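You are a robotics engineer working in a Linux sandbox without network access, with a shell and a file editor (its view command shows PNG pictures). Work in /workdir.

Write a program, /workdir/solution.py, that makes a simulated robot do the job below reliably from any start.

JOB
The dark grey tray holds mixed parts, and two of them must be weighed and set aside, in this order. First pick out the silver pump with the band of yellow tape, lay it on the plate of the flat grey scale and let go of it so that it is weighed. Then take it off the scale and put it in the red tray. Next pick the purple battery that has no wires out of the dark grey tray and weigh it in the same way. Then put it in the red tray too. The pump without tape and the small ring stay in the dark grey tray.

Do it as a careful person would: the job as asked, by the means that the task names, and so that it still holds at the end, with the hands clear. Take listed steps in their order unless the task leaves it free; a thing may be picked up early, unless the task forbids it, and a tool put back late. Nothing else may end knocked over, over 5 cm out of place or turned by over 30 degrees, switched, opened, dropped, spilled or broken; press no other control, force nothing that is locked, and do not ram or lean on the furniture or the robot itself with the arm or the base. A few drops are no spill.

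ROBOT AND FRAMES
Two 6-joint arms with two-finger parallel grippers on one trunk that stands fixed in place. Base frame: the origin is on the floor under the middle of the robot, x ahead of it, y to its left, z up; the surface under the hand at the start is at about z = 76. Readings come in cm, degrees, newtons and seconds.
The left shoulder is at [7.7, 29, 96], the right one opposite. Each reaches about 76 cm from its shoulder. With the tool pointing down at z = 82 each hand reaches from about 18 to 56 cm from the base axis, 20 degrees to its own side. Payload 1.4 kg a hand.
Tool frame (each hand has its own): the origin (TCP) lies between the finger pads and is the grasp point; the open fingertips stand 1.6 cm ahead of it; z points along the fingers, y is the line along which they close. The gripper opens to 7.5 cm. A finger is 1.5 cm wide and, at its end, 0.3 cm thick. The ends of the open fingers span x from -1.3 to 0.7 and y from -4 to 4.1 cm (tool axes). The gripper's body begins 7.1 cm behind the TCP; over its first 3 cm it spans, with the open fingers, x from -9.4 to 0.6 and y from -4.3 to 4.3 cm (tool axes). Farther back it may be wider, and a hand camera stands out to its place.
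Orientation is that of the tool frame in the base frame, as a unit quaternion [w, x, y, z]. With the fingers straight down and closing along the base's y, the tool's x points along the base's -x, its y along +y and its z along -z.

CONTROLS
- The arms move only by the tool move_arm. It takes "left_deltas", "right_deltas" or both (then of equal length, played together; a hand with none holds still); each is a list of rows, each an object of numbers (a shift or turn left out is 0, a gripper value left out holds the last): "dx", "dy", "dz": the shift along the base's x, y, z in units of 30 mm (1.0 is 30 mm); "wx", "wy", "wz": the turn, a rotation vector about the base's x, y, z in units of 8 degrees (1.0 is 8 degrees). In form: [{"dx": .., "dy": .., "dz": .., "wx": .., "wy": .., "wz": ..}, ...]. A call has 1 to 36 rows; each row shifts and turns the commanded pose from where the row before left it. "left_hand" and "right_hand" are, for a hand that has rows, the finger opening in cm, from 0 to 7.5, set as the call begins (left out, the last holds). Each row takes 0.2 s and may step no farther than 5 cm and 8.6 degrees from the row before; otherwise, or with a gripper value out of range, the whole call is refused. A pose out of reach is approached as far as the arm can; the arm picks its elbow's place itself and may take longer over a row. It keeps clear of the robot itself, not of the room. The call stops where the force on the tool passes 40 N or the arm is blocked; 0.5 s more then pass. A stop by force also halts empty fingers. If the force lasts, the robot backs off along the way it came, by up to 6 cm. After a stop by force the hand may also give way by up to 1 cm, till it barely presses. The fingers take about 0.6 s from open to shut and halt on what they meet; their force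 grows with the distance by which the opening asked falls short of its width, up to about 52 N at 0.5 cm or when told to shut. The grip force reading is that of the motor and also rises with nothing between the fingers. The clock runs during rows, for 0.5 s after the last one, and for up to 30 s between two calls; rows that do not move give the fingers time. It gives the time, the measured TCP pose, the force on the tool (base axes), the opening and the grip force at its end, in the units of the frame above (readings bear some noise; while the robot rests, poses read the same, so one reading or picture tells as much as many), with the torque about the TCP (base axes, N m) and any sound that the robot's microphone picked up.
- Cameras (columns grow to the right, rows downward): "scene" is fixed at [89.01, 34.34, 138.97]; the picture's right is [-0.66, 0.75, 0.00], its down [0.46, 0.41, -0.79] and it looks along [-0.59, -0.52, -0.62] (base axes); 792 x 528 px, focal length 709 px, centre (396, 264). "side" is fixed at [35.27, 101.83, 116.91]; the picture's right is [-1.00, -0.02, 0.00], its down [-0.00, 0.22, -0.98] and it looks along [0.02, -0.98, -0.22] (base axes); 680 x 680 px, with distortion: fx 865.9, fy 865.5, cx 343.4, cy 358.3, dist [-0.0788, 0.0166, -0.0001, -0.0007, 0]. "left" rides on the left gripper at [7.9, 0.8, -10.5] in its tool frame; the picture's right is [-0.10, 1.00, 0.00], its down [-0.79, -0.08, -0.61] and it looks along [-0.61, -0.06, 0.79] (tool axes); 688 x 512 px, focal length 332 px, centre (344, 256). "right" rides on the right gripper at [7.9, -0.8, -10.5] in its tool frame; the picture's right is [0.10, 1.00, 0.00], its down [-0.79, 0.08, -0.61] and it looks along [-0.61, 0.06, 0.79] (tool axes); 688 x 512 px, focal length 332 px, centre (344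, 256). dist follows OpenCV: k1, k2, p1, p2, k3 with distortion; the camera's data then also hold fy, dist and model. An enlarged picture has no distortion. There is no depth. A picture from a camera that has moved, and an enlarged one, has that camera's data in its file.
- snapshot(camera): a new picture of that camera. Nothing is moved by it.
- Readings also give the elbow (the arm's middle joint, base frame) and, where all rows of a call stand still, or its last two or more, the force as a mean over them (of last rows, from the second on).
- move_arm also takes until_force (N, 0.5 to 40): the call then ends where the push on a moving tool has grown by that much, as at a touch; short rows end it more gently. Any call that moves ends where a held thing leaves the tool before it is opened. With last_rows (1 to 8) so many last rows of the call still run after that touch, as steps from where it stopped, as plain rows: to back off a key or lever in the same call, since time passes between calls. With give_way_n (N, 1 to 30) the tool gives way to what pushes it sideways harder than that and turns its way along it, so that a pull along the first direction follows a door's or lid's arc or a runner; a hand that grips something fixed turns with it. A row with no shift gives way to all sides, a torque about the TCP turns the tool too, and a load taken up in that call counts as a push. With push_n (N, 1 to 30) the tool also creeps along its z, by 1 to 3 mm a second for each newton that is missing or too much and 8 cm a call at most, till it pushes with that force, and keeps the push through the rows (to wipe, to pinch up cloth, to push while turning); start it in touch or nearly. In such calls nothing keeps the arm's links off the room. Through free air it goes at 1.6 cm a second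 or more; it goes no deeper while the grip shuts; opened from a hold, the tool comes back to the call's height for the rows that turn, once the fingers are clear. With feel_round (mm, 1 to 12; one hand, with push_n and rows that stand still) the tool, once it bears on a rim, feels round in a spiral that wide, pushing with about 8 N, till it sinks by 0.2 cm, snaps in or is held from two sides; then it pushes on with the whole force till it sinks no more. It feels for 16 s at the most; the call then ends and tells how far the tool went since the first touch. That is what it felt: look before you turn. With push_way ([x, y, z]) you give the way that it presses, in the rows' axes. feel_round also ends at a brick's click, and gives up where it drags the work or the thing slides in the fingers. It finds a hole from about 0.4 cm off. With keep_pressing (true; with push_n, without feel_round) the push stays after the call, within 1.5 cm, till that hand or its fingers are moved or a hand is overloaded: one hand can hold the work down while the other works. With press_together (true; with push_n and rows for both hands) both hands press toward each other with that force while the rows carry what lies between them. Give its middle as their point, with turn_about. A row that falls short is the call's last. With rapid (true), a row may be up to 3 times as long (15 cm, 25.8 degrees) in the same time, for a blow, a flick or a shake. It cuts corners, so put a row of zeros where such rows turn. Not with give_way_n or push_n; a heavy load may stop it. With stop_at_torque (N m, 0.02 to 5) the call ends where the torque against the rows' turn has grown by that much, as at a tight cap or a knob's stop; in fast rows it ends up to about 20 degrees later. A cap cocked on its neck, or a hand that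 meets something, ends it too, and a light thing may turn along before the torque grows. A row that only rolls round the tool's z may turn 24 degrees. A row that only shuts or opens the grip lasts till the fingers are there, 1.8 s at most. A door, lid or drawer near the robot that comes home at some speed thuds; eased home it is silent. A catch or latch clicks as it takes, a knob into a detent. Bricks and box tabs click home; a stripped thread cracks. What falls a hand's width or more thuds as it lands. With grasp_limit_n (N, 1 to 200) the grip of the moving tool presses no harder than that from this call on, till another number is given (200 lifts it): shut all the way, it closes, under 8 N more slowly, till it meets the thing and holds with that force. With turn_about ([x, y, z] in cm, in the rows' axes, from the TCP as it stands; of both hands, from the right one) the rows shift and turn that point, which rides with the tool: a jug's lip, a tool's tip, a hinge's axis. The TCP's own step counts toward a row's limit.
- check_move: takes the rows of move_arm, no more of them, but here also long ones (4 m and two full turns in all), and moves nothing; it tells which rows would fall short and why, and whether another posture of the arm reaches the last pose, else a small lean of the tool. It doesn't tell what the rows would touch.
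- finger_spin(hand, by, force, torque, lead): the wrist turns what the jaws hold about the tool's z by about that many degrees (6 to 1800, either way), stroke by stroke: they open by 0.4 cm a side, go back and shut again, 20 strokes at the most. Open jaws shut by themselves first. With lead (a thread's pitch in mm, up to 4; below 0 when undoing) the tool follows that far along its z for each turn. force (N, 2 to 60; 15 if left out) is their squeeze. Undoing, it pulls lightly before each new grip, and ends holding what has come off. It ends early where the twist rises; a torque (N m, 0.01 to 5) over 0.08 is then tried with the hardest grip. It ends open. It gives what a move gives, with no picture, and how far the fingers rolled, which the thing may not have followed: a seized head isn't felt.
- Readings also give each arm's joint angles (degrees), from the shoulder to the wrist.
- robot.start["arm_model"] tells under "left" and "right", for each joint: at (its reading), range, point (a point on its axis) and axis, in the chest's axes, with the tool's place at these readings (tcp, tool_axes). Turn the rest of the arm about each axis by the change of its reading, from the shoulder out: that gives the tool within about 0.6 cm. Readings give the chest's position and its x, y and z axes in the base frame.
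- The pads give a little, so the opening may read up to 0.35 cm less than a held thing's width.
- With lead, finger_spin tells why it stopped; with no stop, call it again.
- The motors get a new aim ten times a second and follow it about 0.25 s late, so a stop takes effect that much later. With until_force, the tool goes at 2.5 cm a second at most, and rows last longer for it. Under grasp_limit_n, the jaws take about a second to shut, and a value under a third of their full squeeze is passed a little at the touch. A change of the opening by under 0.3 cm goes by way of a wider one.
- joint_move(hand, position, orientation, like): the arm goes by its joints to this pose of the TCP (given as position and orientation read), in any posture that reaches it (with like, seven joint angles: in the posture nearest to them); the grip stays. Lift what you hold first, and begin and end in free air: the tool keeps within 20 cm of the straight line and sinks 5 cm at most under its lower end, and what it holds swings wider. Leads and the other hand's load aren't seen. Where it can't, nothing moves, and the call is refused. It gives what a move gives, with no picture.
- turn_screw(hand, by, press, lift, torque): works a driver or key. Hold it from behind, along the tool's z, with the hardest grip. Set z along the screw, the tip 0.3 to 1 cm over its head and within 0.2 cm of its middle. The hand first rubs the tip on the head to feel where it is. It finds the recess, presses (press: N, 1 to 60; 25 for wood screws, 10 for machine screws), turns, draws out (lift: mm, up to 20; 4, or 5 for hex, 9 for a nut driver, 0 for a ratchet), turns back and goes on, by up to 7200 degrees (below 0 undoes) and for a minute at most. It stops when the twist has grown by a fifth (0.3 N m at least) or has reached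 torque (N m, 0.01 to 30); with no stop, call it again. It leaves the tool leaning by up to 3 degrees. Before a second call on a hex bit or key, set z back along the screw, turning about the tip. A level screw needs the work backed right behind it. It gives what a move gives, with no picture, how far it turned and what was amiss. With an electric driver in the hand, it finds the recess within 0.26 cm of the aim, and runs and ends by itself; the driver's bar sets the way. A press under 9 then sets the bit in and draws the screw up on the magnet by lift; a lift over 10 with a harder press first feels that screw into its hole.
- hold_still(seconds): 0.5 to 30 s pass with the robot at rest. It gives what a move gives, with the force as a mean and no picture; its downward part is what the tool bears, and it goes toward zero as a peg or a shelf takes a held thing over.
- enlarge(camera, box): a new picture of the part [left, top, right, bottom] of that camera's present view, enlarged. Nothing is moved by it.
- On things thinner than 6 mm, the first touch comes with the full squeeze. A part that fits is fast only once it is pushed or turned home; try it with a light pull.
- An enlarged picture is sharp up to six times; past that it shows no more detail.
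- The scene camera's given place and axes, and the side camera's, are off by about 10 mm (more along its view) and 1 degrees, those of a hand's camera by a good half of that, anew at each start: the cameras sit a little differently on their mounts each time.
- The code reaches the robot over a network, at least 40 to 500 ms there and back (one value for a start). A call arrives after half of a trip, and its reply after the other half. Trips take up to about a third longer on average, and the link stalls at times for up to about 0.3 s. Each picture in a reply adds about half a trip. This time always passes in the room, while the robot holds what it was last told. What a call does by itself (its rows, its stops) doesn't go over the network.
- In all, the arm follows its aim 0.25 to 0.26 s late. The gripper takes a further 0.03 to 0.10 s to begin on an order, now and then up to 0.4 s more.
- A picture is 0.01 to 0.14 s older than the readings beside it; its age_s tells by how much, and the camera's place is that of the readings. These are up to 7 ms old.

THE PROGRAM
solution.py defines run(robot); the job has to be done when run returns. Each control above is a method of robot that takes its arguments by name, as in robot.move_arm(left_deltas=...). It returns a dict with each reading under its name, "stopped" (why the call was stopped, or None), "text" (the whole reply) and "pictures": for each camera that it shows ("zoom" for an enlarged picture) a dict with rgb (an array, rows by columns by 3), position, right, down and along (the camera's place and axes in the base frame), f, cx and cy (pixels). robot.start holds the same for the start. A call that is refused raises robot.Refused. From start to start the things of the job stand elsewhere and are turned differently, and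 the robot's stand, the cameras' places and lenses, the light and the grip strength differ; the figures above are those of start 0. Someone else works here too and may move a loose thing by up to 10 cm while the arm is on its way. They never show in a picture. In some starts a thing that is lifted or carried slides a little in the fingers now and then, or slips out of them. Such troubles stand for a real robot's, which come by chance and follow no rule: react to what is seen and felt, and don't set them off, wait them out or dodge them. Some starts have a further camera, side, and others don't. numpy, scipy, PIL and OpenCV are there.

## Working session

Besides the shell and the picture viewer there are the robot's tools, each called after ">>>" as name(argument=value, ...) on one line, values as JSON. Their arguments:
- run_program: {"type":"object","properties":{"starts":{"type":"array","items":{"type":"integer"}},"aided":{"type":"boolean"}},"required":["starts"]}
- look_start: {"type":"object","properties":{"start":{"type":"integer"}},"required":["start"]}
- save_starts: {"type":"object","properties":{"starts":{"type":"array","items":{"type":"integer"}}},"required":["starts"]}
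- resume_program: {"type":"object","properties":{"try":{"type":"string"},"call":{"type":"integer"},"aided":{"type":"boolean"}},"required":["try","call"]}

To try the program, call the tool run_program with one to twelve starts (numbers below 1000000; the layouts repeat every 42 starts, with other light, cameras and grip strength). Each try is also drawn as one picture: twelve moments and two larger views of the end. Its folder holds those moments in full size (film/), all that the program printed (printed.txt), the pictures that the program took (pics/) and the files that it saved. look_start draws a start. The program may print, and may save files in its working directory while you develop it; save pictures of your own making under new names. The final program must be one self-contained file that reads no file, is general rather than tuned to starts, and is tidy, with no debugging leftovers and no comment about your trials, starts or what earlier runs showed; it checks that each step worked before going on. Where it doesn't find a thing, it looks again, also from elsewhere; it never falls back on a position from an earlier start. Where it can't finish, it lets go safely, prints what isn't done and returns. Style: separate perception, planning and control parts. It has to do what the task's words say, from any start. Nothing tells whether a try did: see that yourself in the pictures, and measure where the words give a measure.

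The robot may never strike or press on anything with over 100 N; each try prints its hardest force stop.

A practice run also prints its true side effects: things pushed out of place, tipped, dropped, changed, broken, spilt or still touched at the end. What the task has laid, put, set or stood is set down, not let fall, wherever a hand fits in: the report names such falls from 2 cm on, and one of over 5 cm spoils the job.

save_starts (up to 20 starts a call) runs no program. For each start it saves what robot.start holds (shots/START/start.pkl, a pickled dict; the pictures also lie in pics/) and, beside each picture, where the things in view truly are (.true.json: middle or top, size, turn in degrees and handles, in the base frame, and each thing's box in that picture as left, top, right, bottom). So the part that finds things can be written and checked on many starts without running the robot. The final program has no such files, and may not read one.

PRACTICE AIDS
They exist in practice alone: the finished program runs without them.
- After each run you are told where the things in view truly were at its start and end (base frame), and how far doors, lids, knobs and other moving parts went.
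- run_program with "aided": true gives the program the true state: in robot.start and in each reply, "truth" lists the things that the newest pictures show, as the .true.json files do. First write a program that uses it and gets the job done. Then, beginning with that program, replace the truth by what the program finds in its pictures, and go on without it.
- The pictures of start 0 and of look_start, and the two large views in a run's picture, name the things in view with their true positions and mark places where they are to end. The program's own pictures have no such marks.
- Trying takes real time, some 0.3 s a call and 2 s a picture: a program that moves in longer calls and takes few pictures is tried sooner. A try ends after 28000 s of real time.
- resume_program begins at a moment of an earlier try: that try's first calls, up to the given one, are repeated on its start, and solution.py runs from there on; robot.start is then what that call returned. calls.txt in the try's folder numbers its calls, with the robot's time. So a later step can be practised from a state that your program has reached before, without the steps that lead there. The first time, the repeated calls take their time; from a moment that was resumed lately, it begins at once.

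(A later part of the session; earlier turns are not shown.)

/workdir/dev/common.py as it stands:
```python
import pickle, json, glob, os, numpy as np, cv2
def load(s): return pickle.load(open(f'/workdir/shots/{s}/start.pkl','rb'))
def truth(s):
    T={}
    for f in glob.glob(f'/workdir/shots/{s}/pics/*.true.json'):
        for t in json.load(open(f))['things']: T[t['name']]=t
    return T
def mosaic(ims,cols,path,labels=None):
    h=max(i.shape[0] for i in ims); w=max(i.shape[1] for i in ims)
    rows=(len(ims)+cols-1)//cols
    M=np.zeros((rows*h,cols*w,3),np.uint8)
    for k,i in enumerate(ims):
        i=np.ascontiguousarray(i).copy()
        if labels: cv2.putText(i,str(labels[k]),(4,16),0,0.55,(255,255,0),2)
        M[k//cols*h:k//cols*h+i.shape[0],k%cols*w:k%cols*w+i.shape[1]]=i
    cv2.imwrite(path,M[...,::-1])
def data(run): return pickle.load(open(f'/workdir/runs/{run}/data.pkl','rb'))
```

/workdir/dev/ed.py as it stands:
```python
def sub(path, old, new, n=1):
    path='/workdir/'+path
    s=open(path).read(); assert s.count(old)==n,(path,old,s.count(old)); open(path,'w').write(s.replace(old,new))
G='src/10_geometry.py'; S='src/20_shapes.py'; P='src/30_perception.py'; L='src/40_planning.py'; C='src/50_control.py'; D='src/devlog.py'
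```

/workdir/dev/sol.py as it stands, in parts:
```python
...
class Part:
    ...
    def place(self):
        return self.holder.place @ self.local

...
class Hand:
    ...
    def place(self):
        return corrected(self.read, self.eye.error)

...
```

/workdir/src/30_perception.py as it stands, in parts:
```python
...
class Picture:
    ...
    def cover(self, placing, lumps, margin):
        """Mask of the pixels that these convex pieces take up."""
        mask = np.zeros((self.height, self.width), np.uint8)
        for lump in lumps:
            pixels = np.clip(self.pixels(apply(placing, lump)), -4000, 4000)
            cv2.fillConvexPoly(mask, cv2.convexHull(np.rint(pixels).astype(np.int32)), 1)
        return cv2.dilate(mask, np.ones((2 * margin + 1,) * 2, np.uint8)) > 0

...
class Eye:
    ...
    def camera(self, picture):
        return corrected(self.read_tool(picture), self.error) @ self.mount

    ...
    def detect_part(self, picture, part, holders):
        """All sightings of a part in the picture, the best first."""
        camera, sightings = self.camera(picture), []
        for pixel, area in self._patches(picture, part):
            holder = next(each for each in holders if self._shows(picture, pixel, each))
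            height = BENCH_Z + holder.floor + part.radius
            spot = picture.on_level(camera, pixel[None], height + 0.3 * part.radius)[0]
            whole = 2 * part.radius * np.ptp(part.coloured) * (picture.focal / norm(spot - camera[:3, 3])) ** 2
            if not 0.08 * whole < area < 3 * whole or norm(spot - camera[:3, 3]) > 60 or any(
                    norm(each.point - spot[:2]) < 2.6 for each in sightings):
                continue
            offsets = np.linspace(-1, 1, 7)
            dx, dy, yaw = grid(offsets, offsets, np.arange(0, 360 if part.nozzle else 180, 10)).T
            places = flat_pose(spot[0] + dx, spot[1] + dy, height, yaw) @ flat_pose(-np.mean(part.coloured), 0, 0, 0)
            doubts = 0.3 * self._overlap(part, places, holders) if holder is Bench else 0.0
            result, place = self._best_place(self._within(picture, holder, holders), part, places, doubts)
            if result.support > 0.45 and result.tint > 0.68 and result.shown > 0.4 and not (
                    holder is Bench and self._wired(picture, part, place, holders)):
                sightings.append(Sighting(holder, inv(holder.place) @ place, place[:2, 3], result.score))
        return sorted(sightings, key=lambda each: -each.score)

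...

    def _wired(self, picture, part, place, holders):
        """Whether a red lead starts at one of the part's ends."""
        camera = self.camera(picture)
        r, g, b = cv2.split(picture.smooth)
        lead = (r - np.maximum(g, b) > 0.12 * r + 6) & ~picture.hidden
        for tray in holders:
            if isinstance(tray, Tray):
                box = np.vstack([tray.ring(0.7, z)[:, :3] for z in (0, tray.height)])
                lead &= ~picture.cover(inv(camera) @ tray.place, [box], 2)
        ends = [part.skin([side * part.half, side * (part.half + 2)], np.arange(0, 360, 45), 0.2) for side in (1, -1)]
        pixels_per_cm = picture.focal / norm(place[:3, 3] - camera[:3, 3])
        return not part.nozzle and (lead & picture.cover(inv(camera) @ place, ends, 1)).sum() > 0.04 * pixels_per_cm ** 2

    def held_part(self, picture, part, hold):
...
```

```bash
cd /workdir; cat src/40_planning.py; cat src/devlog.py src/droptest.py; cat dev/build.py
```

```text
# ======================================================================================================
# Planning
# ======================================================================================================

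DOWN = pose(np.diag([-1.0, 1.0, -1.0]))
BEAM_FRONT, BEAM_TOP = 16.5, 89.5
STRAIGHTEST_ELBOW = 24.0
# How far each joint trails its command, where that is regular enough to be made up for.
JOINT_PLAY = np.array([0.15, 0.72, 0.0, 0.0, 0.2, 0.2])
JOINT_SAG = np.array([0.0, 0.1, 0.0, 0.0, 0.0, 0.0])
FINGER_GAPS = np.array([0.12, 0.27, 0.42, 0.57, 0.75])
YAWS = np.arange(0, 360, 90)
PITCHES = np.arange(0, 36, 5)
MOST_LEAN = 25.0

Grasp = namedtuple('Grasp', 'hand hold approach opening')


class Arm:
    """The kinematics of one arm: a turning base, three pitch joints and a two-joint wrist."""

    def __init__(self, model, chest):
        moving = [k for k, (low, high) in enumerate(model['range']) if high > low]
        self.low, self.high = np.array(model['range'])[moving].T
        self.low[2] = STRAIGHTEST_ELBOW
        self.rest = np.array(model['at'])[moving]
        self.points = points = apply(chest, np.array(model['point'])[moving])
        self.axes = axes = unit(np.array(model['axis'])[moving] @ chest[:3, :3].T)
        self.rest_tool = tool = chest @ pose(np.transpose(model['tool_axes']), model['tcp'])
        wrist = points[5] + axes[5] * ((points[4] - points[5]) @ axes[5])
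        self.base, self.wrist_in_tool = points[0], apply(inv(tool), wrist[None])[0]
        outward = unit((wrist - self.base) * [1, 1, 0])
        across, plane = np.cross(UP, outward), outward + 1j * UP
        hinge = np.cross(tool[:3, 2], across)
        chain = (np.vstack([points[1:4], wrist]) - self.base) @ plane
        self.shoulder, self.links = chain[0], np.diff(chain)
        self.hand_link = self.links[2] / (hinge @ plane)
        self.signs = np.sign([axes[0, 2], *(axes[1:4] @ -across), axes[4] @ hinge, axes[5] @ tool[:3, 2]])
        self.rest_angles = self._angles(tool)

    def _angles(self, tools):
        """Angles between the links. Places in the arm's upright plane are complex numbers."""
        wrist = tools[..., :3, :3] @ self.wrist_in_tool + tools[..., :3, 3] - self.base
        outward = unit(wrist * [1, 1, 0])
        across, plane = np.cross(UP, outward), outward + 1j * UP
        hinge = unit(np.cross(tools[..., :3, 2], across))
        hand = self.hand_link * (hinge * plane).sum(-1)
        span = (wrist * plane).sum(-1) - hand - self.shoulder
        upper, fore, length = abs(self.links[0]), abs(self.links[1]), abs(span)
        cosine = (upper ** 2 + length ** 2 - fore ** 2) / (2 * upper * length)
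        upper_way = np.angle(span) + np.arccos(np.clip(cosine, -1, 1))
        fore_way = np.angle(span - upper * np.exp(1j * upper_way))
        return np.degrees(np.stack([
            np.arctan2(outward[..., 1], outward[..., 0]), upper_way, fore_way - upper_way, np.angle(hand) - fore_way,
            np.arcsin(np.clip((tools[..., :3, 2] * across).sum(-1), -1, 1)),
            np.arctan2((tools[..., :3, 1] * hinge).sum(-1), -(tools[..., :3, 0] * hinge).sum(-1))], -1))

    def joints(self, tools):
        return self.rest + self.signs * (self._angles(tools) - self.rest_angles)

    def tools(self, joints):
        result = self.rest_tool
        for k in reversed(range(len(self.axes))):
            about = pose(turn(np.multiply.outer(joints[..., k] - self.rest[k], self.axes[k])), self.points[k])
            result = about @ pose(position=-self.points[k]) @ result
        return result

    def strain(self, tools):
        """A cost that is 0 well within reach and infinite out of it."""
        joints = self.joints(tools)
        margin = np.minimum(joints - self.low, self.high - joints)
        return np.where(margin.min(-1) < 8, np.inf, (ramp(-margin, -28, -8) ** 2).sum(-1))

    def drawn_in(self, tools):
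        """The poses, moved towards the base wherever they would stretch the arm too far."""
        for _ in range(12):
            far = self.joints(tools)[:, 2:3] < STRAIGHTEST_ELBOW
            tools = shifted(tools, 0.25 * far * unit((self.base - tools[:, :3, 3]) * [1, 1, 0]))
        return tools

    def taut(self, command, reading, step):
        """The command that takes up the joints' play for a step from the reading, without moving the tool yet."""
        commanded, here, there = self.joints(np.stack([command, reading, corrected(reading, step)]))
        way = np.sign(there - here)
        play = np.maximum(way * (here + way * JOINT_PLAY - JOINT_SAG - commanded), 0)
        taken_up = way * np.minimum(play, 2 * JOINT_PLAY) * ramp(np.abs(there - here), 0.04, 0.2)
        return corrected(command, difference(self.tools(commanded + taken_up), self.tools(commanded)))

    def raised(self, command, height):
        """The command raised by the shoulder alone, so that no other joint makes the tool dip first."""
        joints = self.joints(command)
        change = difference(self.tools(joints + np.eye(6)[1]), self.tools(joints))
        return corrected(command, change * height / change[2])

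    def path(self, start, end, level, stride):
        """Poses from start to end along a straight line of the joints, arching up to the given level."""
        ends = np.clip(self.joints(np.stack([start, end])), self.low, self.high)
        share = np.linspace(0, 1, 200)[:, None]
        line = self.tools(ends[0] + share * (ends[1] - ends[0]))
        line = corrected(line, (1 - share) * difference(start, line[0]) + share * difference(end, line[-1]))
        run = np.r_[0, np.cumsum(norm(np.diff(line[:, :2, 3], axis=0), axis=1))]
        arch = np.minimum(start[2, 3] + 2 * run, end[2, 3] + 2 * (run[-1] - run))
        line[:, 2, 3] = np.maximum(np.linspace(start[2, 3], end[2, 3], len(line)), np.minimum(arch, level))
        steps = difference(line[1:], line[:-1])
        effort = np.r_[0, np.cumsum(np.maximum(norm(steps[:, :3], axis=1), norm(steps[:, 3:], axis=1) / 2.2))]
        count = int(effort[-1] / stride) + 1
        return [*line[np.searchsorted(effort, effort[-1] * np.arange(1, count) / count)], end]


def pinch(clearance, enough):
    """A cost that grows as a clearance shrinks."""
    return 2.5 * np.maximum(enough - clearance, 0) ** 2


def touch(clearance, enough):
    """As `pinch`, with more where something would be touched."""
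    return pinch(clearance, enough) + 3 * ramp(-clearance, -0.25, 0)


def body_cost(tools):
    """The cost of the camera or the gripper's body coming near the bench or the robot's own beam."""
    camera = apply(tools, CAMERA_IN_TOOL)[..., 0, :]
    body = apply(tools, grid([0.6, -9.4], [-5, 5], [-6]))
    lowest = np.minimum(camera[..., 2] - CAMERA_RADIUS, body[..., 2].min(-1)) - BENCH_Z
    off_beam = signed_distance(camera[..., 0] - BEAM_FRONT, camera[..., 2] - BEAM_TOP) - CAMERA_RADIUS
    return np.where((off_beam < 1) | (lowest < 3), np.inf, 0.1 * pinch(lowest, 6) + 0.1 * pinch(off_beam, 4))


def clutter_distance(points, holder, clutter):
    """How near the low ones among some points come to the clutter in or on a holder, seen from above."""
    if not len(clutter):
        return 3.0
    local = apply(inv(holder.place), points)
    near = cKDTree(clutter).query(local[..., :2], distance_upper_bound=3)[0]
    return np.where(local[..., 2] < holder.floor + 2.6, near, 3).min(-1)


def lift_way(tool):
    """The step that raises the tool by 1 cm without moving it across its fingers."""
    way = UP - tool[2, 1] * tool[:3, 1]
    return way / way[2]


def hold_poses(part, yaw, offset, pitch, roll=0.0, deeper=0.0):
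    """Tool poses in a lying part's frame, with the fingers as deep as the floor allows at that roll.

    With a yaw of 90 or 270 the fingers close on the part's ends, and stay above its nozzle.
    """
    pitched, rolled = np.radians(pitch), np.radians(np.abs(roll))
    upright_depth = 0.2 * part.radius + 0.33 + deeper
    depth = np.maximum((upright_depth - (part.radius + 0.4) * np.sin(rolled)) / np.cos(rolled), 0.16)
    beyond = (depth - FINGER[0, 2] * np.sin(pitched)) / np.cos(pitched)
    beyond = np.where(yaw % 180 * part.nozzle > 0, -NOZZLE_RADIUS, beyond)
    lean = flat_pose(offset, 0, 0, 0) @ spin(1, -pitch)
    return spin(2, yaw) @ lean @ DOWN @ flat_pose(0, 0, beyond - FINGERTIP, 0)


class Planner:
    """Chooses views, grasps and spots by their cost in reach and clearance."""

    def __init__(self, hands, scene):
        self.hands, self.scene = hands, scene

    def view(self, point, distance, side, way, in_use):
        """The hand and the tool pose for a look at a point, preferably along `way` and from `side` degrees round."""
        pitch, swing, above, stretch = grid(np.arange(-15, 41, 5), np.arange(-60, 61, 20), [8, 13, 18], [1, 1.15, 1.3]).T
        sight = np.c_[0 * above, -np.sin(np.radians(above)), np.cos(np.radians(above))]
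        choices = []
        for hand in self.hands:
            bearing = np.degrees(np.arctan2(*(point - hand.arm.base)[1::-1]))
            tools = shifted(spin(2, bearing + swing) @ spin(1, -pitch) @ DOWN, point)
            tools = tools @ pose(position=-apply(hand.eye.mount, (distance * stretch)[:, None] * sight))
            ray = unit(point - apply(tools, CAMERA_IN_TOOL)[:, 0])
            cost = (hand.strain(tools) + 6 * (1 - ray @ way) + (stretch - 1) + 0.01 * np.abs(above - 18)
                    + 0.01 * np.abs(swing - side) + 0.4 * (hand is not in_use)
                    + np.where(tools[:, 2, 3] < BENCH_Z + 10.5, np.inf, 0))
            if hand.load or not in_use.load:
                choices.append((cost.min(), hand, tools[cost.argmin()]))
        cost, hand, tool = min(choices, key=lambda choice: choice[0])
        return (hand, tool) if np.isfinite(cost) else (None, None)

    def clearance(self, points, part, holder):
        """How far points lie from everything but the part itself."""
        distances = [each.distance(apply(inv(each.place), points), each is holder) for each in self.scene.fixtures
                     if each.place is not None and (each is not holder or isinstance(each, Tray))]
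        distances += [other.distance(apply(inv(other.place), points)) for other in self.scene.parts
                      if other is not part and other.holder is holder]
        return np.min(distances + [np.full(points.shape[:-1], 9.0)], 0)

    def finger_costs(self, tools, hold, part, holder, gaps, clutter=()):
        """The cost of each finger standing open by each of the gaps, by finger and gap."""
        costs = []
        for side in (1, -1):
            for gap in gaps:
                points = apply(tools @ flat_pose(0, side * (part.grip_half(hold) + gap), 0, 0), finger_skin(side))
                cost = touch(self.clearance(points, part, holder).min(-1), 0.75) + 0.55 * pinch(gap, 0.7)
                costs.append(cost + 0.7 * touch(clutter_distance(points, holder, clutter), 0.8))
        return np.reshape(costs, (2, len(gaps)) + tools.shape[:-2])

    def camera_cost(self, tools, part):
        """The cost of the hand's camera coming near a tray or the scale."""
        return touch(self.clearance(apply(tools, CAMERA_IN_TOOL)[..., 0, :], part, Bench) - CAMERA_RADIUS, 1.2)

    def sight_cost(self, tools, part):
        """The cost of a tray's wall hiding the part from the hand's camera."""
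        cost = 0.0
        for tray in (self.scene.source, self.scene.target):
            middle = (inv(tray.place) @ part.place)[:3, 3]
            sight = apply(inv(tray.place) @ tools, CAMERA_IN_TOOL)[:, 0] - middle
            at_rim = middle + sight * (tray.height - middle[2]) / np.maximum(sight[:, 2:], 0.5)
            outside = (np.abs(at_rim[:, :2]) - tray.half).max(1)
            cost = cost + (ramp(outside, -0.5, 2.5) if tray is part.holder else 2 * ramp(-outside, -1, 0.5))
        return cost

    def widest_opening(self, hand, part):
        """How far the fingers can open round a part before they come near something else."""
        half = part.grip_half(hand.hold)
        fingers = np.vstack([finger_skin(side) + [0, side * half, 0] for side in (1, -1)])
        room = self.clearance(apply(hand.place, fingers), part, part.holder).min()
        return 2 * (half + np.clip(0.6 * room, 0, 0.3 / max(abs(hand.place[2, 1]), 0.2)))

    def spots(self, part, goal):
        """The places where the part can lie on the goal, and their costs."""
        x, y, yaw = grid(np.arange(-4.8, 4.9, 1.2), np.arange(-4.8, 4.9, 1.2), np.arange(0, 360, 15)).T
        middle = goal.plate_middle if isinstance(goal, Scale) else np.zeros(2)
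        local = flat_pose(middle[0] + x, middle[1] + y, goal.floor + part.radius, yaw)
        ends = apply(local, part.axis_points())
        if isinstance(goal, Scale):
            margin = (goal.plate_half - np.abs(ends[..., :2] - middle)).min((1, 2)) - part.radius
            cost = np.where(margin < 1.6 * part.radius, np.inf, 0.05 * pinch(margin, 4))
        else:
            margin = self.clearance(apply(goal.place, ends), part, goal).min(1) - part.radius
            cost = np.where(margin < 0.5, np.inf, 0.25 * pinch(margin, 1.8))
            if part is not self.scene.parts[-1]:
                cost = cost + 0.3 * (1 - ramp(np.abs(ends[..., 1].mean(1)), 0, 1.2)) + 0.2 * np.abs(local[:, 1, 0])
        return goal.place @ local[np.isfinite(cost)], cost[np.isfinite(cost)]

    def layings(self, hand, part, goal, hold, spots):
        """The tool poses that lay a held part on the spots with some roll, and their costs, by spot and roll."""
        rolls = np.array([0, -8, 8, -16, 16])
        tools = spots[:, None] @ spin(0, rolls) @ hold
        cost = np.maximum(hand.strain(tools), hand.strain(shifted(tools, 6 * UP))) + (rolls / 16) ** 2 * 0.7
        if isinstance(goal, Tray):
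            near = np.isfinite(cost)
            fingers = self.finger_costs(tools[near], hold, part, goal, [0.3])
            cost[near] += fingers.sum((0, 1)) + self.camera_cost(tools[near], part)
        return tools, cost

    def later_costs(self, part, goal, spots):
        """For each spot on the scale, the cost of going on from there to the red tray."""
        least = np.full(len(spots), 9.0)
        if goal is self.scene.scale:
            last_spots, last_costs = self.spots(part, self.scene.target)
            for hand in self.hands:
                for yaw, pitch in grid(YAWS[::2], PITCHES[1::2]):
                    hold = hold_poses(part, yaw, 0, pitch)
                    onward = self.layings(hand, part, self.scene.target, hold, last_spots)[1] + last_costs[:, None]
                    cost = np.maximum(hand.strain(spots @ hold), hand.strain(shifted(spots @ hold, 6 * UP)))
                    least = np.minimum(least, cost + 0.4 * (pitch / 35) ** 2 + onward.min(initial=np.inf))
        return least - least.min(initial=9.0)

    def grasp(self, part, goal, clutter, misses):
        """The best grasp for taking the part to the goal, or None. `misses` are tool poses tried in vain."""
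        yaw, pitch, step, roll = grid(YAWS, PITCHES, np.arange(-4, 5), np.arange(-15, 16, 5)).T
        by_ends = yaw % 180 > 0
        offset = step * np.where(by_ends, 0.1, 0.18 * part.half)
        holds = hold_poses(part, yaw, offset, pitch, roll)
        tools = part.place @ spin(0, roll) @ holds
        fingers = self.finger_costs(tools, holds, part, part.holder, FINGER_GAPS, clutter)
        pairs = fingers[0][:, None] + fingers[1] + 1.5 * np.subtract.outer(FINGER_GAPS, FINGER_GAPS)[..., None] ** 2
        comfort = (pairs.min((0, 1)) + self.sight_cost(tools, part) + self.camera_cost(tools, part)
                   + np.where(by_ends, 3 + 3 * offset ** 2, 0.25 * offset ** 2)
                   + 0.4 * (pitch / 35) ** 2 + 0.5 * (roll / 15) ** 2)
        for miss in misses:
            comfort += np.exp(-((difference(tools, miss) / [2, 2, 2, 30, 30, 30]) ** 2).sum(-1))
        care = 3 if part.holder is self.scene.source else 1
        spots, spot_costs = self.spots(part, goal)
        spot_costs = spot_costs + self.later_costs(part, goal, spots)
        choices = []
        for hand in self.hands:
            cost = care * (comfort + hand.strain(tools) / 2 + hand.strain(shifted(tools, 6 * UP)) / 2)
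            for kind in grid(YAWS, PITCHES):
                alike = (yaw == kind[0]) & (pitch == kind[1])
                if np.isfinite(cost[alike]).any():
                    onward = self.layings(hand, part, goal, hold_poses(part, kind[0], 0, kind[1]), spots)[1]
                    cost[alike] += (onward + spot_costs[:, None]).min(initial=np.inf)
            choices.append((cost.min(), hand, cost.argmin()))
        cost, hand, k = min(choices, key=lambda choice: choice[0])
        if not np.isfinite(cost):
            return None
        gaps = grid(FINGER_GAPS, FINGER_GAPS)[pairs[..., k].argmin()]
        approach = spin(0, roll[k]) @ holds[k] @ flat_pose(0, (gaps[0] - gaps[1]) / 2, 0, 0)
        return Grasp(hand, holds[k], approach, 2 * part.grip_half(holds[k]) + gaps.sum())

    def regrasp(self, part, home, angle, clutter):
        """A grasp, and the pose in its tray to lay a pump down in, that turn it back by the angle or by some of it.

        The fingers lean one way to take it and the other way to lay it on one of its flats, near its home.
        """
        tray, left = part.holder, np.arange(0, abs(angle) + part.flat / 3, part.flat)
        yaw, pitch, offset, share, aside, left = grid(YAWS[::2], PITCHES, [-0.8, 0, 0.8], np.linspace(0.2, 0.8, 5),
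                                                      np.linspace(0, 1, 5), left).T
        step = angle - np.sign(angle) * left
        first, last = -share * step, (1 - share) * step
        lean = np.maximum(np.abs(first), np.abs(last))
        holds = hold_poses(part, yaw, offset, pitch, lean, deeper=0.3)
        spots = shifted(home, -np.outer(aside, np.clip(home[:3, 3] @ home[:3, 1], -3, 3) * home[:3, 1])) @ spin(0, last)
        stages = [part.place @ spin(0, first) @ holds, tray.place @ spots @ holds]
        is_useless = (left > 0) & (np.abs(step) < part.flat / 3)
        cost = np.where(is_useless | (lean > MOST_LEAN), np.inf, left / part.flat + (lean / MOST_LEAN) ** 2)
        for tools in stages:
            room = self.finger_costs(tools, holds, part, tray, [0.5], clutter).sum((0, 1)) + self.camera_cost(tools, part)
            cost += np.where(room > 2, np.inf, room) + self.sight_cost(tools, part) / 2 + 0.25 * offset ** 2
        costs = np.array([cost + sum(hand.strain(tools) for tools in stages) + hand.strain(shifted(stages[0], 6 * UP))
                          for hand in self.hands])
        which, k = np.unravel_index(costs.argmin(), costs.shape)
        if not np.isfinite(costs.min()):
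            return None, None
        return Grasp(self.hands[which], holds[k], spin(0, first[k]) @ holds[k], 2 * part.radius + 1.0), spots[k]

    def escape(self, hand, clutter):
        """The level shift along the finger pads that takes a gripped part clear of its neighbours."""
        part, steps = hand.load, np.linspace(-1.6, 1.6, 9)
        shifts = np.outer(steps, unit(np.cross(hand.place[:3, 1], UP)))
        skin = part.skin(np.linspace(-part.half, part.half + part.nozzle, 12), [-90, 0, 90])
        body = apply(shifted(part.place, shifts), skin)
        fingers = self.finger_costs(shifted(hand.place, shifts), hand.hold, part, part.holder, [0], clutter)
        cost = (pinch(self.clearance(body, part, part.holder).min(-1), 1.0) + fingers.sum((0, 1))
                + 0.5 * pinch(clutter_distance(body, part.holder, clutter), 2.4))
        return shifts[np.argmin(cost + 0.1 * np.abs(steps))]

    def laying(self, hand, part, goal):
        """The part's pose in the goal's frame on laying it there, level if the arm allows it; or None."""
        spots, spot_costs = self.spots(part, goal)
        spot_costs = spot_costs + self.later_costs(part, goal, spots)
        for tilt in (0, 7, -7, 14, -14):
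            tilted = shifted(spots @ spin(1, tilt), part.half * abs(np.sin(np.radians(tilt))) * UP)
            tools, cost = self.layings(hand, part, goal, hand.hold, tilted)
            cost = cost + spot_costs[:, None] + 0.002 * norm(difference(tools, hand.place)[..., 3:], axis=-1)
            if np.isfinite(cost).any():
                return inv(goal.place) @ tools[np.unravel_index(cost.argmin(), cost.shape)] @ inv(hand.hold)
        return None




# ---- development log ----
import pickle as _pk, time as _tm, traceback as _tb
_L = open('log.txt', 'w')
_S = dict(t=0, truth={}, n=0, shots=[], calls=[], moves=[], last=None)
np.set_printoptions(precision=2, suppress=True, linewidth=220)
def _log(*a):
    print('%6.1f' % _S['t'], *a, file=_L, flush=True)
def _yaw(T): return np.degrees(np.arctan2(T[1, 0], T[0, 0]))
def _p(T): return '(%.2f %.2f %.2f y%.1f p%.1f)' % (*T[:3, 3], _yaw(T), np.degrees(np.arcsin(np.clip(T[2, 0], -1, 1))))
_N = {'dark grey tray': 'pump tray', 'red tray': 'reject tray', 'scale': 'bench scale', 'taped pump': 'yellow-taped pump', 'bare battery': 'bare battery cell', 'bare pump': 'bare pump'}
def _true(o):
    t = _S['truth'].get(_N.get(o.name))
    if o is Bench: return Bench.place
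    if not t: return None
    if isinstance(o, Part): return flat_pose(*t['centre'], t['yaw']) @ flat_pose(-1.29 if o.nozzle else 0, 0, 0, 0)
    return flat_pose(*t['centre'][:2], BENCH_Z, t['yaw'] + 90)
def _cmp(o, holder=None, local=None):
    T = _true(o)
    if T is None: return ''
    if isinstance(o, Part):
        H = _true(holder)
        if H is None: return ''
        if H[:3, 0] @ holder.place[:3, 0] < 0: H = H @ spin(2, 180)
        return 'TRUE ' + _p(inv(H) @ T)
    return 'TRUE ' + _p(T)
class _R:
    def __init__(s, r): s.r = r; s.start = r.start; s.Refused = r.Refused; s._t(r.start)
    def _t(s, rep):
        _S['t'] = rep.get('t', _S['t']); _S['last'] = rep
        for t in rep.get('truth') or []: _S['truth'][t['name']] = t
    def __getattr__(s, n):
        def f(**k):
            rep = getattr(s.r, n)(**k); _S['n'] += 1; s._t(rep)
            odd = [l for l in rep.get('text', '').split('\n') if not l.startswith(('t:', 'left_', 'right_', 'chest', 'left joints', 'right joints', 'truth')) and n != 'snapshot' and len(l) < 400]
            if odd: _log('#%d' % _S['n'], n, 'TEXT', odd)
            return rep
        return f
def _wrap(cls, name, after):
    o = getattr(cls, name)
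    def f(self, *a, **k):
        t0 = _tm.process_time(); pre = _state(self, a) if cls is Eye else None; _F.clear() if cls is Eye else None
        r = o(self, *a, **k)
        after(self, a, r, _tm.process_time() - t0)
        if pre: _S['calls'].append((name, pre, _state(self, a), _S['n'], dict(_S['truth'])))
        return r
    setattr(cls, name, f)
def _obj(o):
    if isinstance(o, Picture): return ('pic', o.k, np.packbits(o.hidden))
    if isinstance(o, Part): return ('part', o.name, _obj(o.holder), None if o.local is None else o.local.copy())
    if isinstance(o, (Tray, Scale)) or o is Bench: return ('fix', o.name, o.place)
    if isinstance(o, list): return [_obj(x) for x in o]
    return o
def _state(e, a): return dict(eye={k: _obj(v) for k, v in e.__dict__.items()}, args=[_obj(x) for x in a])
_pi = Picture.__init__
def _pinit(self, shot):
    _pi(self, shot); self.k = len(_S['shots'])
    _S['shots'].append({**shot, 'rgb': cv2.imencode('.png', shot['rgb'])[1]})
Picture.__init__ = _pinit
_F = []
_fit = fit
def fit(*a, **k):
    r = _fit(*a, **k); _F.append('%.0f/%.0f/%.0f' % (100 * r.support, 100 * r.tint, 100 * r.shown)); return r
_wrap(Eye, 'calibrate', lambda s, a, r, t: _log('calibrate', r, _F, difference(s.mount, s.reported_mount)))
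for _n in ('track', 'detect'):
    _wrap(Eye, _n, lambda s, a, r, t, _n=_n: _log(' ', _n, 'pic%d' % a[0].k, a[1].name, r, ' '.join(_F), *((_p(a[1].place), _cmp(a[1]), 'err', s.error) if r else ()), '%.1fs' % t))
_wrap(Eye, 'track_part', lambda s, a, r, t: _log('  track_part', 'pic%d' % a[0].k, r, ' '.join(_F), _p(a[1].local), _cmp(a[1], a[1].holder)))
_wrap(Eye, 'detect_part', lambda s, a, r, t: _log('  detect_part', 'pic%d' % a[0].k, a[1].name, ' '.join(_F), *[(x[0].name, _p(x[1]), _cmp(a[1], x[0])) for x in r], '%.1fs' % t))
_wrap(Eye, 'held_part', lambda s, a, r, t: _log('  held_part', 'pic%d' % a[0].k, ' '.join(_F), 'KEPT' if r is a[2] else _p(a[2] @ inv(r))))
_wrap(Eye, 'sweep', lambda s, a, r, t: _log('  sweep', 'pic%d' % a[0].k, r, ' '.join(_F), r and (_p(a[1].local), _cmp(a[1], a[2]))))
_wrap(Eye, 'roll_scores', lambda s, a, r, t: _log('  roll_scores', 'pic%d' % a[0].k, ' '.join(_F), ROLLS[r.argmax()], '%.2f' % r.max(), 'TRUE', _S['truth'].get('bare pump', {}).get('tilt')))
_wrap(Job, 'measure_roll', lambda s, a, r, t: _log('ROLL', r, 'TRUE', _S['truth'].get('bare pump', {}).get('tilt')))
_wrap(Eye, 'clutter', lambda s, a, r, t: _log('  clutter', len(r)))
def _ori(T):
    R = T[:3, :3] @ DOWN[:3, :3]; y, r, p = Rotation.from_matrix(R).as_euler('ZXY', degrees=True); return '[%.2f %.2f %.2f yaw%.1f roll%.1f pitch%.1f]' % (*T[:3, 3], y, r, -p)
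_wrap(Planner, 'grasp', lambda s, a, r, t: _log('PLAN grasp', a[0].name, '->', a[1].name, r and (r.hand.name, _ori(r.approach), 'open %.2f' % r.opening, r.hand.arm.joints(a[0].place @ r.approach)), '%.1fs' % t))
_wrap(Planner, 'regrasp', lambda s, a, r, t: _log('PLAN regrasp', a[2], r[0] and (r[0].hand.name, _ori(r[0].approach), _ori(r[1] @ r[0].hold), _p(r[1])), '%.1fs' % t))
_wrap(Planner, 'laying', lambda s, a, r, t: _log('PLAN laying', a[2].name, None if r is None else (_p(r), _ori(a[2].place @ r @ a[0].hold), a[0].arm.joints(a[2].place @ r @ a[0].hold)), '%.1fs' % t))
_wrap(Hand, 'follow', lambda s, a, r, t: _log('#%d' % _S['n'], s.name[0], len(a[0]), _ori(s.place), 'lag', difference(s.read, s.command), 'w%.2f' % s.width, 'g%.0f' % _S['last'][s.name + '_gripper_force'], 'F', np.round(_S['last'][s.name + '_wrist_force'])))
_wrap(Hand, 'follow', lambda s, a, r, t: _S['moves'].append((s.name, _S['n'], s.arm.joints(np.array(a[0])), s.arm.joints(s.read), s.load and s.load.name)))
def _enter(cls, name):
    o = getattr(cls, name)
    def f(self, *a, **k):
        _log('>', name, *[x.name if hasattr(x, 'name') else _ori(x) if getattr(x, 'shape', 0) == (4, 4) else x for x in a if not isinstance(x, Picture)])
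        return o(self, *a, **k)
    setattr(cls, name, f)
_wrap(Planner, 'escape', lambda s, a, r, t: _log('PLAN escape', r))
for _n in ('deliver', 'pick', 'lay', 'locate', 'find', 'look_at', 'put_back', 'rests_on'): _enter(Job, _n)
for _n in ('touch_down', 'nudge', 'park', 'sink', 'lift_off'): _enter(Hand, _n)
def _watch(s, a, r, t):
    if 'truth' in s.robot.start:
        s.robot.snapshot(camera=s.name)
        _log('   WATCH', r, *[(n[:6], _S['truth'][n]['centre'], _S['truth'][n]['yaw'], _S['truth'][n].get('tilt')) for n in ('yellow-taped pump', 'bare battery cell', 'bare pump') if n in _S['truth']])
for _n in ('set_fingers', 'rise', 'touch_down', 'lift_off'): _wrap(Hand, _n, _watch)
_si = Setback.__init__
def _sinit(s, *a): _si(s, *a); _log('SETBACK', *a)
Setback.__init__ = _sinit
_run = run
def run(robot):
    try:
        _run(_R(robot))
    except Exception:
        _log(_tb.format_exc()); raise
    finally:
        _log('END'); _pk.dump(dict(shots=_S['shots'], calls=_S['calls']), open('log.pkl', 'wb')); _pk.dump(_S['moves'], open('moves.pkl', 'wb'))


# ---- development: lets a part go at an awkward place, to test the recovery ----
_DROPS = {  # red tray x at the start -> [(part, goal, frame, x, y, yaw)]
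    55.9: [('taped pump', 'scale', 'source', 1.0, -7.1, 0), ('bare battery', 'red tray', 'target', 0, 6.6, 0)],
    39.2: [('taped pump', 'scale', 'source', 2.5, -7.1, 0), ('bare battery', 'scale', 'source', 3.0, -7.0, 0)],
    53.4: [('taped pump', 'red tray', 'scale', 0, -9.9, 0), ('bare battery', 'scale', 'source', 0, -4.6, 0)],
    49.5: [('taped pump', 'scale', 'source', 0, -4.1, 0), ('bare battery', 'red tray', 'scale', -2, -9.3, 0)],
    48.7: [('taped pump', 'scale', 'source', 1, -6.5, 60), ('bare battery', 'scale', 'scale', -13, 0, 30)],
    37.7: [('taped pump', 'red tray', 'target', 0, 7.1, 0), ('bare battery', 'red tray', 'target', 0, 4.6, 0)],
}
_carry = Job.carry
def _drop(self, part, goal):
    key = [t['centre'][0] for t in self.robot.start['truth'] if t['name'] == 'reject tray'][0]
    for d in _DROPS.get(key, []):
        if d[:2] == (part.name, goal.name):
            _DROPS[key].remove(d); hand = self.hand; best = []
            for yaw in (0, 180):
                for sign in ((1, -1) if d[2] == 'target' else (1,)):
                    for roll in (0, -15, 15):
                        T = getattr(self.scene, d[2]).place @ flat_pose(d[3], sign * d[4], (4.6 if d[2] != 'scale' else 3) + part.radius, d[5] + yaw) @ spin(0, roll) @ hand.hold
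                        best.append((hand.strain(T[None])[0] + abs(roll) / 30 + 0.01 * apart(T, hand.place)[1], T))
            c, T = min(best, key=lambda b: b[0]); _log('DROP', d, c)
            if np.isfinite(c):
                hand.travel(shifted(T, 2 * UP), level=T[2, 3] + 2)
                hand.eye.track(hand.look(), getattr(self.scene, d[2]))
                hand.nudge(T); hand.nudge(T); hand.set_fingers(hand.width + 1)
                hand.nudge(shifted(T, 3 * UP))
                raise Setback('test drop')
    return _carry(self, part, goal)
Job.carry = _drop
import glob,sys
src=''.join(open(f).read() for f in sorted(glob.glob('/workdir/src/[0-9]*.py')))
open('/workdir/dev/sol.py','w').write(src)
if len(sys.argv)>1:
    open('/workdir/solution.py','w').write(src+(open('/workdir/src/devlog.py').read() if sys.argv[1]=='dev' else ''))
```

```bash
cd /workdir/dev; cat dp.py; cat rp.py; ls ../runs | tail -8; grep -n "pic92" ../runs/029_start87/log.txt | head
```

```text
from rp import *
import sys
for run in sys.argv[1:]:
    for c in calls(run,'detect_part'):
        e,a=state(run,c[1]); P,part,H=a
        t=c[4]['yellow-taped pump' if part.nozzle else 'bare battery cell']
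        if t['centre'][2]-76-part.radius>0.15: continue
        r=e.detect_part(*a); T=flat_pose(*t['centre'],t['yaw'])@flat_pose(-1.42 if part.nozzle else 0,0,0,0)
        print(run,P.k,part.name[:5],[(x.holder.name[:5],difference(x.holder.place@x.local,T)[[0,1,2,5]].round(1).tolist()) for x in r])
"""Replay of logged perception calls."""
from common import *; from sol import *; import sol
np.set_printoptions(precision=2,suppress=True,linewidth=220)
_C={}
def log(run):
    if run not in _C:
        _C.clear(); _C[run]=pickle.load(open(f'/workdir/runs/{run}/log.pkl','rb'))
    return _C[run]
def shot(run,k):
    s=dict(log(run)['shots'][k]); s['rgb']=cv2.imdecode(s['rgb'],1); return s
def state(run,st):
    sc=Scene(); named={o.name:o for o in sc.fixtures+sc.parts+[Bench,sc.bystander]}
    def ob(o):
        if isinstance(o,list): return [ob(x) for x in o]
        if isinstance(o,tuple) and o and isinstance(o[0],str):
            if o[0]=='pic':
                P=Picture(shot(run,o[1])); P.k=o[1]; P.hidden=np.unpackbits(o[2]).reshape(P.hidden.shape)>0; return P
            x=named[o[1]]
            if o[0]=='fix':
                if x is not Bench: x.place=o[2]
            else: x.holder=ob(o[2]); x.local=o[3]
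            return x
        return o
    e=object.__new__(Eye); e.__dict__.update({k:ob(v) for k,v in st['eye'].items()})
    return e,[ob(a) for a in st['args']]
def calls(run,name=None,pic=None):
    return [c for c in log(run)['calls'] if (name is None or c[0]==name) and (pic is None or (isinstance(c[1]['args'][0],tuple) and c[1]['args'][0][1]==pic))]
def dots(im,P,placing,pts,col,Z=1):
    for u,v in P.pixels(apply(placing,pts[:,:3])):
        cv2.circle(im,(int(((u+.5)*Z-.5)*8),int(((v+.5)*Z-.5)*8)),6,col,-1,cv2.LINE_AA,3)
def overlay(run,pic,Z=1,crop=None,post=True):
    im=cv2.resize(shot(run,pic)['rgb'],None,fx=Z,fy=Z,interpolation=cv2.INTER_CUBIC); c0=None
    for c in calls(run,pic=pic):
        e,a=state(run,c[2] if post else c[1]); P=a[0]; o=a[1]; cam=e.camera(P)
        if c[0]=='held_part':
            pl=inv(e.mount)@towards(inv(a[2]),e.mount[:3,3]); dots(im,P,pl,o.outline(inv(pl)[:3,3]),(0,255,0),Z); c0=P.pixels(pl[:3,3])
        elif isinstance(o,Part):
            if o.holder is not None:
                pl=inv(cam)@towards(o.place,cam[:3,3]); dots(im,P,pl,o.outline(inv(pl)[:3,3]),(0,255,0),Z); c0=P.pixels(pl[:3,3])
        elif o.place is not None: dots(im,P,inv(cam)@o.place,o.outline((inv(o.place)@cam)[:3,3]),(0,255,255),Z)
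    if crop and c0 is not None:
        x,y=np.clip(c0*Z-crop/2,0,np.array(im.shape[1::-1])-crop).astype(int); im=im[y:y+crop,x:x+crop]
    return im
def show(items,cols=3,Z=1,crop=None,path='/tmp/a.png',scale=1):
    ims=[overlay(r,k,Z,crop) for r,k in items]
    if scale!=1: ims=[cv2.resize(i,None,fx=scale,fy=scale,interpolation=cv2.INTER_AREA) for i in ims]
    mosaic(ims,cols,path,[f'{r} {k}' for r,k in items])
if __name__=='__main__':
    import sys
    items=[];opt=dict()
    for a in sys.argv[1:]:
        if '=' in a: k,v=a.split('='); opt[k]=eval(v)
        elif '_' in a: run=a
        else: items.append((run,int(a)))
    show(items,**opt)
028_start7
028_start71
029_start106
029_start84
029_start87
029_start88
029_start93
029_start94
646: 631.5   track pic92 dark grey tray True 93/53/48 (49.95 12.10 76.00 y0.4 p0.0) TRUE (50.10 12.00 76.00 y0.0 p0.0) err [ 0.    0.   -0.5   0.46  3.    0.  ] 0.7s
647: 631.5   track pic92 scale True 96/96/89 (58.06 -4.78 76.00 y0.2 p0.0) TRUE (58.00 -5.00 76.00 y0.0 p0.0) err [ 0.    0.   -0.45  0.24  2.57  0.  ] 0.5s
648: 631.5   track pic92 red tray True 100/99/27 (49.64 -29.00 76.00 y64.4 p0.0) TRUE (49.50 -29.40 76.00 y-116.0 p0.0) err [ 0.    0.   -0.46  0.28  2.58  0.  ] 0.6s
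649: 631.5   detect_part pic92 bare battery 92/96/100 92/90/100 92/96/100 64/97/85 44/65/81 71/98/87 ('bench', '(55.95 -18.33 0.72 y1.1 p0.1)', 'TRUE (55.90 -18.70 0.70 y1.0 p0.0)') ('bench', '(74.87 1.70 0.72 y88.8 p0.0)', 'TRUE (55.90 -18.70 0.70 y1.0 p0.0)') 1.1s
```

```bash
cd /workdir/dev; python3 rp.py 029_start87 92 Z=1.5; sed -n 635,660p ../runs/029_start87/log.txt | cut -c1-260
```

```text
 624.1 #385 r 5 [55.56 -13.64 83.84 yaw-0.2 roll-0.2 pitch24.4] lag [-0.28  0.22 -1.21  0.02  1.3   0.53] w2.33 g0 F [ 0. -1. -2.]
 624.1 SETBACK test drop
 626.7 #386 r 5 [55.66 -13.70 84.15 yaw-0.5 roll-0.6 pitch24.5] lag [-0.18  0.16 -0.9  -0.37  1.16  0.2 ] w0.00 g18 F [ 2.  1. -1.]
 626.7    WATCH None ('yellow', [49.2, -28.6, 77.5], 63.0, 150) ('bare b', [55.9, -18.7, 76.7], 1.0, 36) ('bare p', [49.5, 12.4, 77.5], -15.0, 120)
 626.7 > nudge [55.66 -13.70 86.50 yaw-0.5 roll-0.6 pitch24.5]
 629.1 #388 r 4 [55.66 -13.70 86.20 yaw-0.4 roll-0.7 pitch24.4] lag [-0.18  0.16 -1.19 -0.39  1.3   0.31] w0.00 g17 F [-0.  0. -2.]
 629.1    WATCH None ('yellow', [49.2, -28.6, 77.5], 63.0, 150) ('bare b', [55.9, -18.7, 76.7], 1.0, 36) ('bare p', [49.5, 12.4, 77.5], -15.0, 120)
 629.1 > pick bare battery red tray
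 629.1 > locate bare battery
 629.1 > look_at [ 56.23 -13.69] 24.0 0
 631.5 #390 r 4 [54.02 -14.13 87.87 yaw18.1 roll-0.3 pitch15.3] lag [ 0.12  0.36  0.14 -0.14 -0.39  0.06] w7.47 g0 F [-8. -1. -2.]
 631.5   track pic92 dark grey tray True 93/53/48 (49.95 12.10 76.00 y0.4 p0.0) TRUE (50.10 12.00 76.00 y0.0 p0.0) err [ 0.    0.   -0.5   0.46  3.    0.  ] 0.7s
 631.5   track pic92 scale True 96/96/89 (58.06 -4.78 76.00 y0.2 p0.0) TRUE (58.00 -5.00 76.00 y0.0 p0.0) err [ 0.    0.   -0.45  0.24  2.57  0.  ] 0.5s
 631.5   track pic92 red tray True 100/99/27 (49.64 -29.00 76.00 y64.4 p0.0) TRUE (49.50 -29.40 76.00 y-116.0 p0.0) err [ 0.    0.   -0.46  0.28  2.58  0.  ] 0.6s
 631.5   detect_part pic92 bare battery 92/96/100 92/90/100 92/96/100 64/97/85 44/65/81 71/98/87 ('bench', '(55.95 -18.33 0.72 y1.1 p0.1)', 'TRUE (55.90 -18.70 0.70 y1.0 p0.0)') ('bench', '(74.87 1.70 0.72 y88.8 p0.0)', 'TRUE (55.90 -18.70 0.70 y1.0 p0.0)') 1.
 631.5   clutter 2439
 631.5 PLAN grasp bare battery -> red tray ('right', '[-0.33 0.00 1.23 yaw-0.0 roll0.0 pitch15.0]', 'open 2.94', array([13.27, 59.7 , 60.24, 45.31, 93.13, 11.74])) 3.1s
 640.0 #392 r 3 [55.99 -17.79 85.69 yaw1.7 roll-0.0 pitch15.5] lag [ 0.37  0.55  0.24 -0.04 -0.43  0.57] w2.89 g0 F [-5. -2.  0.]
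 640.0   track pic93 red tray True 100/99/34 (49.52 -29.04 76.00 y64.4 p0.0) TRUE (49.50 -29.40 76.00 y-116.0 p0.0) err [ 0.    0.   -0.55  0.64  2.46  0.  ] 0.7s
 640.0   track_part pic93 True 92/89/100 (55.89 -18.43 0.72 y1.0 p0.1) TRUE (55.90 -18.70 0.70 y1.0 p0.0)
 640.0 > nudge [55.55 -18.43 82.75 yaw1.0 roll0.0 pitch15.1]
 643.5 #394 r 4 [55.40 -18.59 82.37 yaw1.1 roll0.1 pitch14.6] lag [ 0.21  0.41 -0.14  0.12  0.12  0.65] w2.89 g0 F [2. 1. 0.]
 643.5   track pic94 red tray True 96/99/36 (49.46 -29.03 76.00 y64.4 p0.0) TRUE (49.50 -29.40 76.00 y-116.0 p0.0) err [ 0.    0.   -0.59  0.68  2.46  0.  ] 0.6s
 643.5   track_part pic94 True 92/100/100 (55.84 -18.48 0.72 y1.1 p0.1) TRUE (55.90 -18.70 0.70 y1.0 p0.0)
 643.5 > nudge [55.51 -18.48 79.54 yaw1.1 roll-0.0 pitch15.1]
 646.9 #396 r 4 [55.23 -18.68 78.65 yaw0.8 roll-0.3 pitch14.1] lag [ 0.27  0.26  0.19  0.12 -0.26  0.32] w2.89 g0 F [ 8.  2. -1.]
```

View /tmp/a.png

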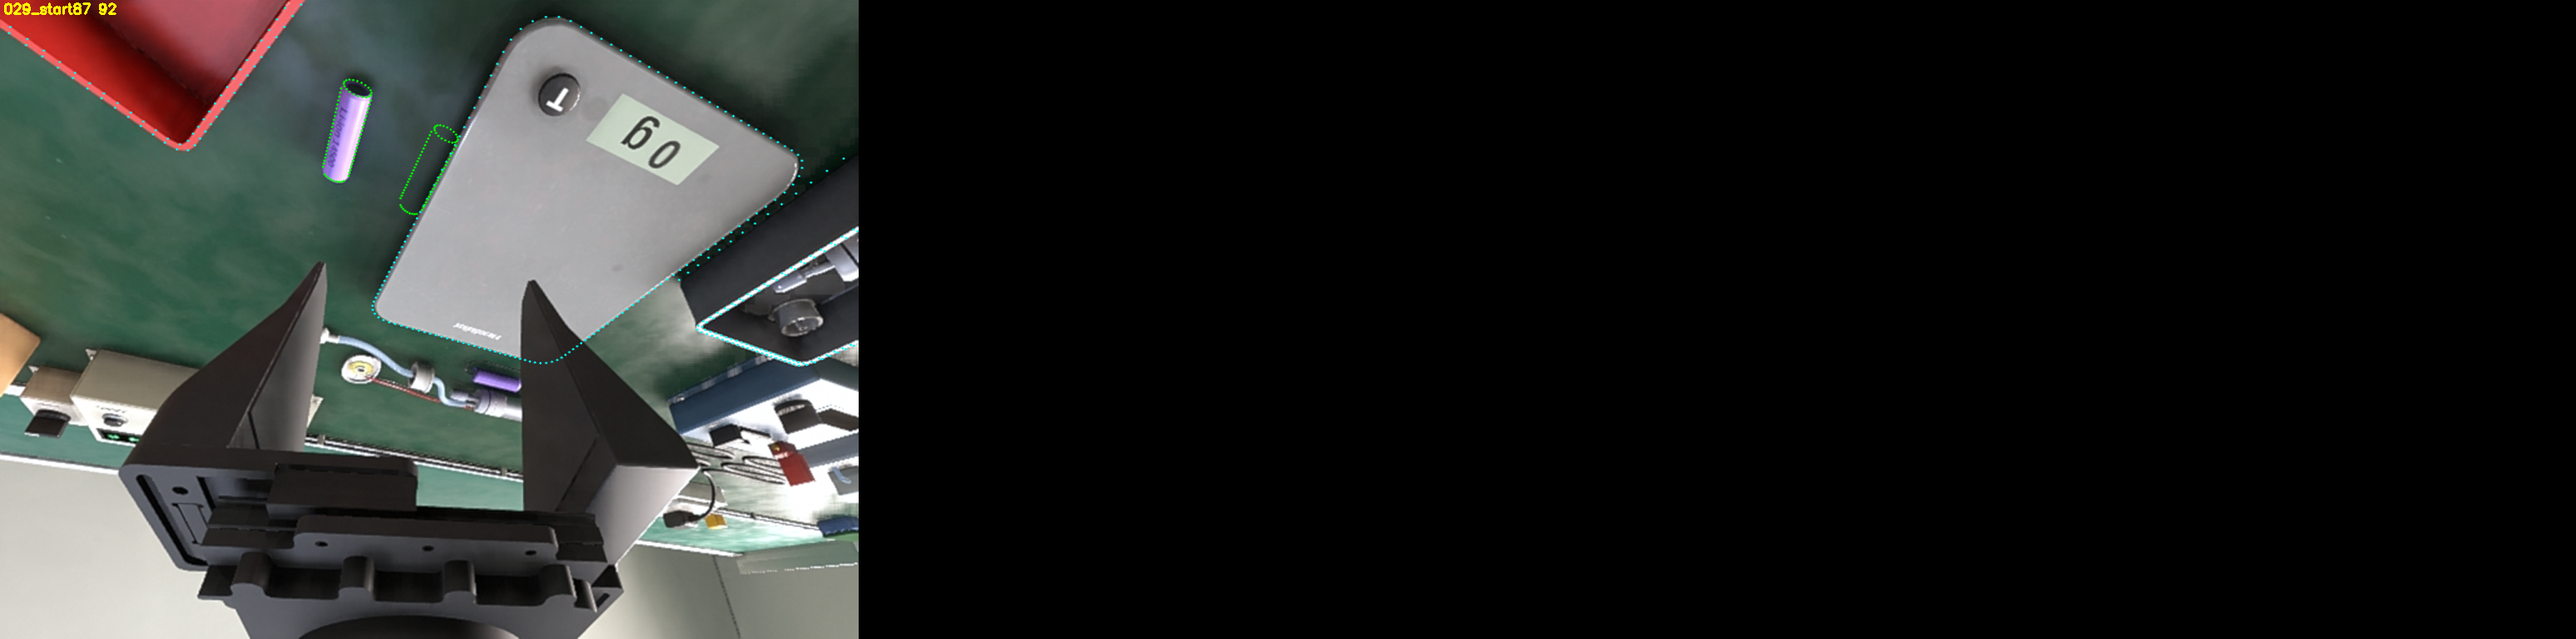

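```bash
cd /workdir/dev; cat > /tmp/e.py <<'E'
from ed import *
sub(P,'''holder is Bench and self._wired(picture, part, place, holders)):''','''holder is Bench and not part.nozzle and self._may_be_wired(picture, part, place, holders)):''')
sub(P,'''    def _wired(self, picture, part, place, holders):
        """Whether a red lead starts at one of the part's ends."""''','''    def _may_be_wired(self, picture, part, place, holders):
        """Whether a red lead starts at one of the part's ends, or the gripper hides an end."""''')
sub(P,'''        lead = (r - np.maximum(g, b) > 0.12 * r + 6) & ~picture.hidden
''','''        lead = r - np.maximum(g, b) > 0.12 * r + 6
''')
sub(P,'''        pixels_per_cm = picture.focal / norm(place[:3, 3] - camera[:3, 3])
        return not part.nozzle and (lead & picture.cover(inv(camera) @ place, ends, 1)).sum() > 0.04 * pixels_per_cm ** 2
''','''        doubtful = (lead | picture.hidden) & picture.cover(inv(camera) @ place, ends, 1)
        return doubtful.sum() > 0.04 * (picture.focal / norm(place[:3, 3] - camera[:3, 3])) ** 2
''')
E
PYTHONPATH=. python3 /tmp/e.py; python3 build.py; python3 dp.py 029_start87 029_start88 029_start84 029_start93 029_start94 2>&1 | cut -c1-150; awk 'length>120{print FILENAME":"FNR": "$0}' ../src/[1-5]0*.py
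```

```text
029_start87 47 taped [('bench', [0.2, 0.5, 0.0, -1.2])]
029_start87 48 taped [('bench', [0.3, 0.4, 0.0, 1.2])]
029_start87 92 bare  [('bench', [0.1, 0.4, 0.0, 0.1])]
029_start88 21 taped [('bench', [0.1, -0.3, 0.0, -1.7])]
029_start88 27 taped [('bench', [-0.0, -0.0, -0.0, -0.9])]
029_start88 86 bare  [('bench', [0.1, 0.1, 0.0, 178.6])]
029_start84 36 taped [('bench', [0.2, -0.6, -0.0, -2.3])]
029_start93 57 bare  [('bench', [-0.1, -0.8, 0.0, -179.4])]
029_start94 34 taped [('bench', [-0.1, -0.0, 0.0, 0.7])]
../src/20_shapes.py:33:         self.body, self.ground, self.purity = ('red', 'not red', 0.6) if colour == 'red' else ('not green', 'green', 0.7)
../src/20_shapes.py:124:                 edges.append(trace(self.skin([end * (self.half - self.bevel / 2)], np.linspace(-60, 60, 9), -0.05), 0.15))
../src/40_planning.py:166:         pitch, swing, above, stretch = grid(np.arange(-15, 41, 5), np.arange(-60, 61, 20), [8, 13, 18], [1, 1.15, 1.3]).T
../src/40_planning.py:312:             room = self.finger_costs(tools, holds, part, tray, [0.5], clutter).sum((0, 1)) + self.camera_cost(tools, part)
```

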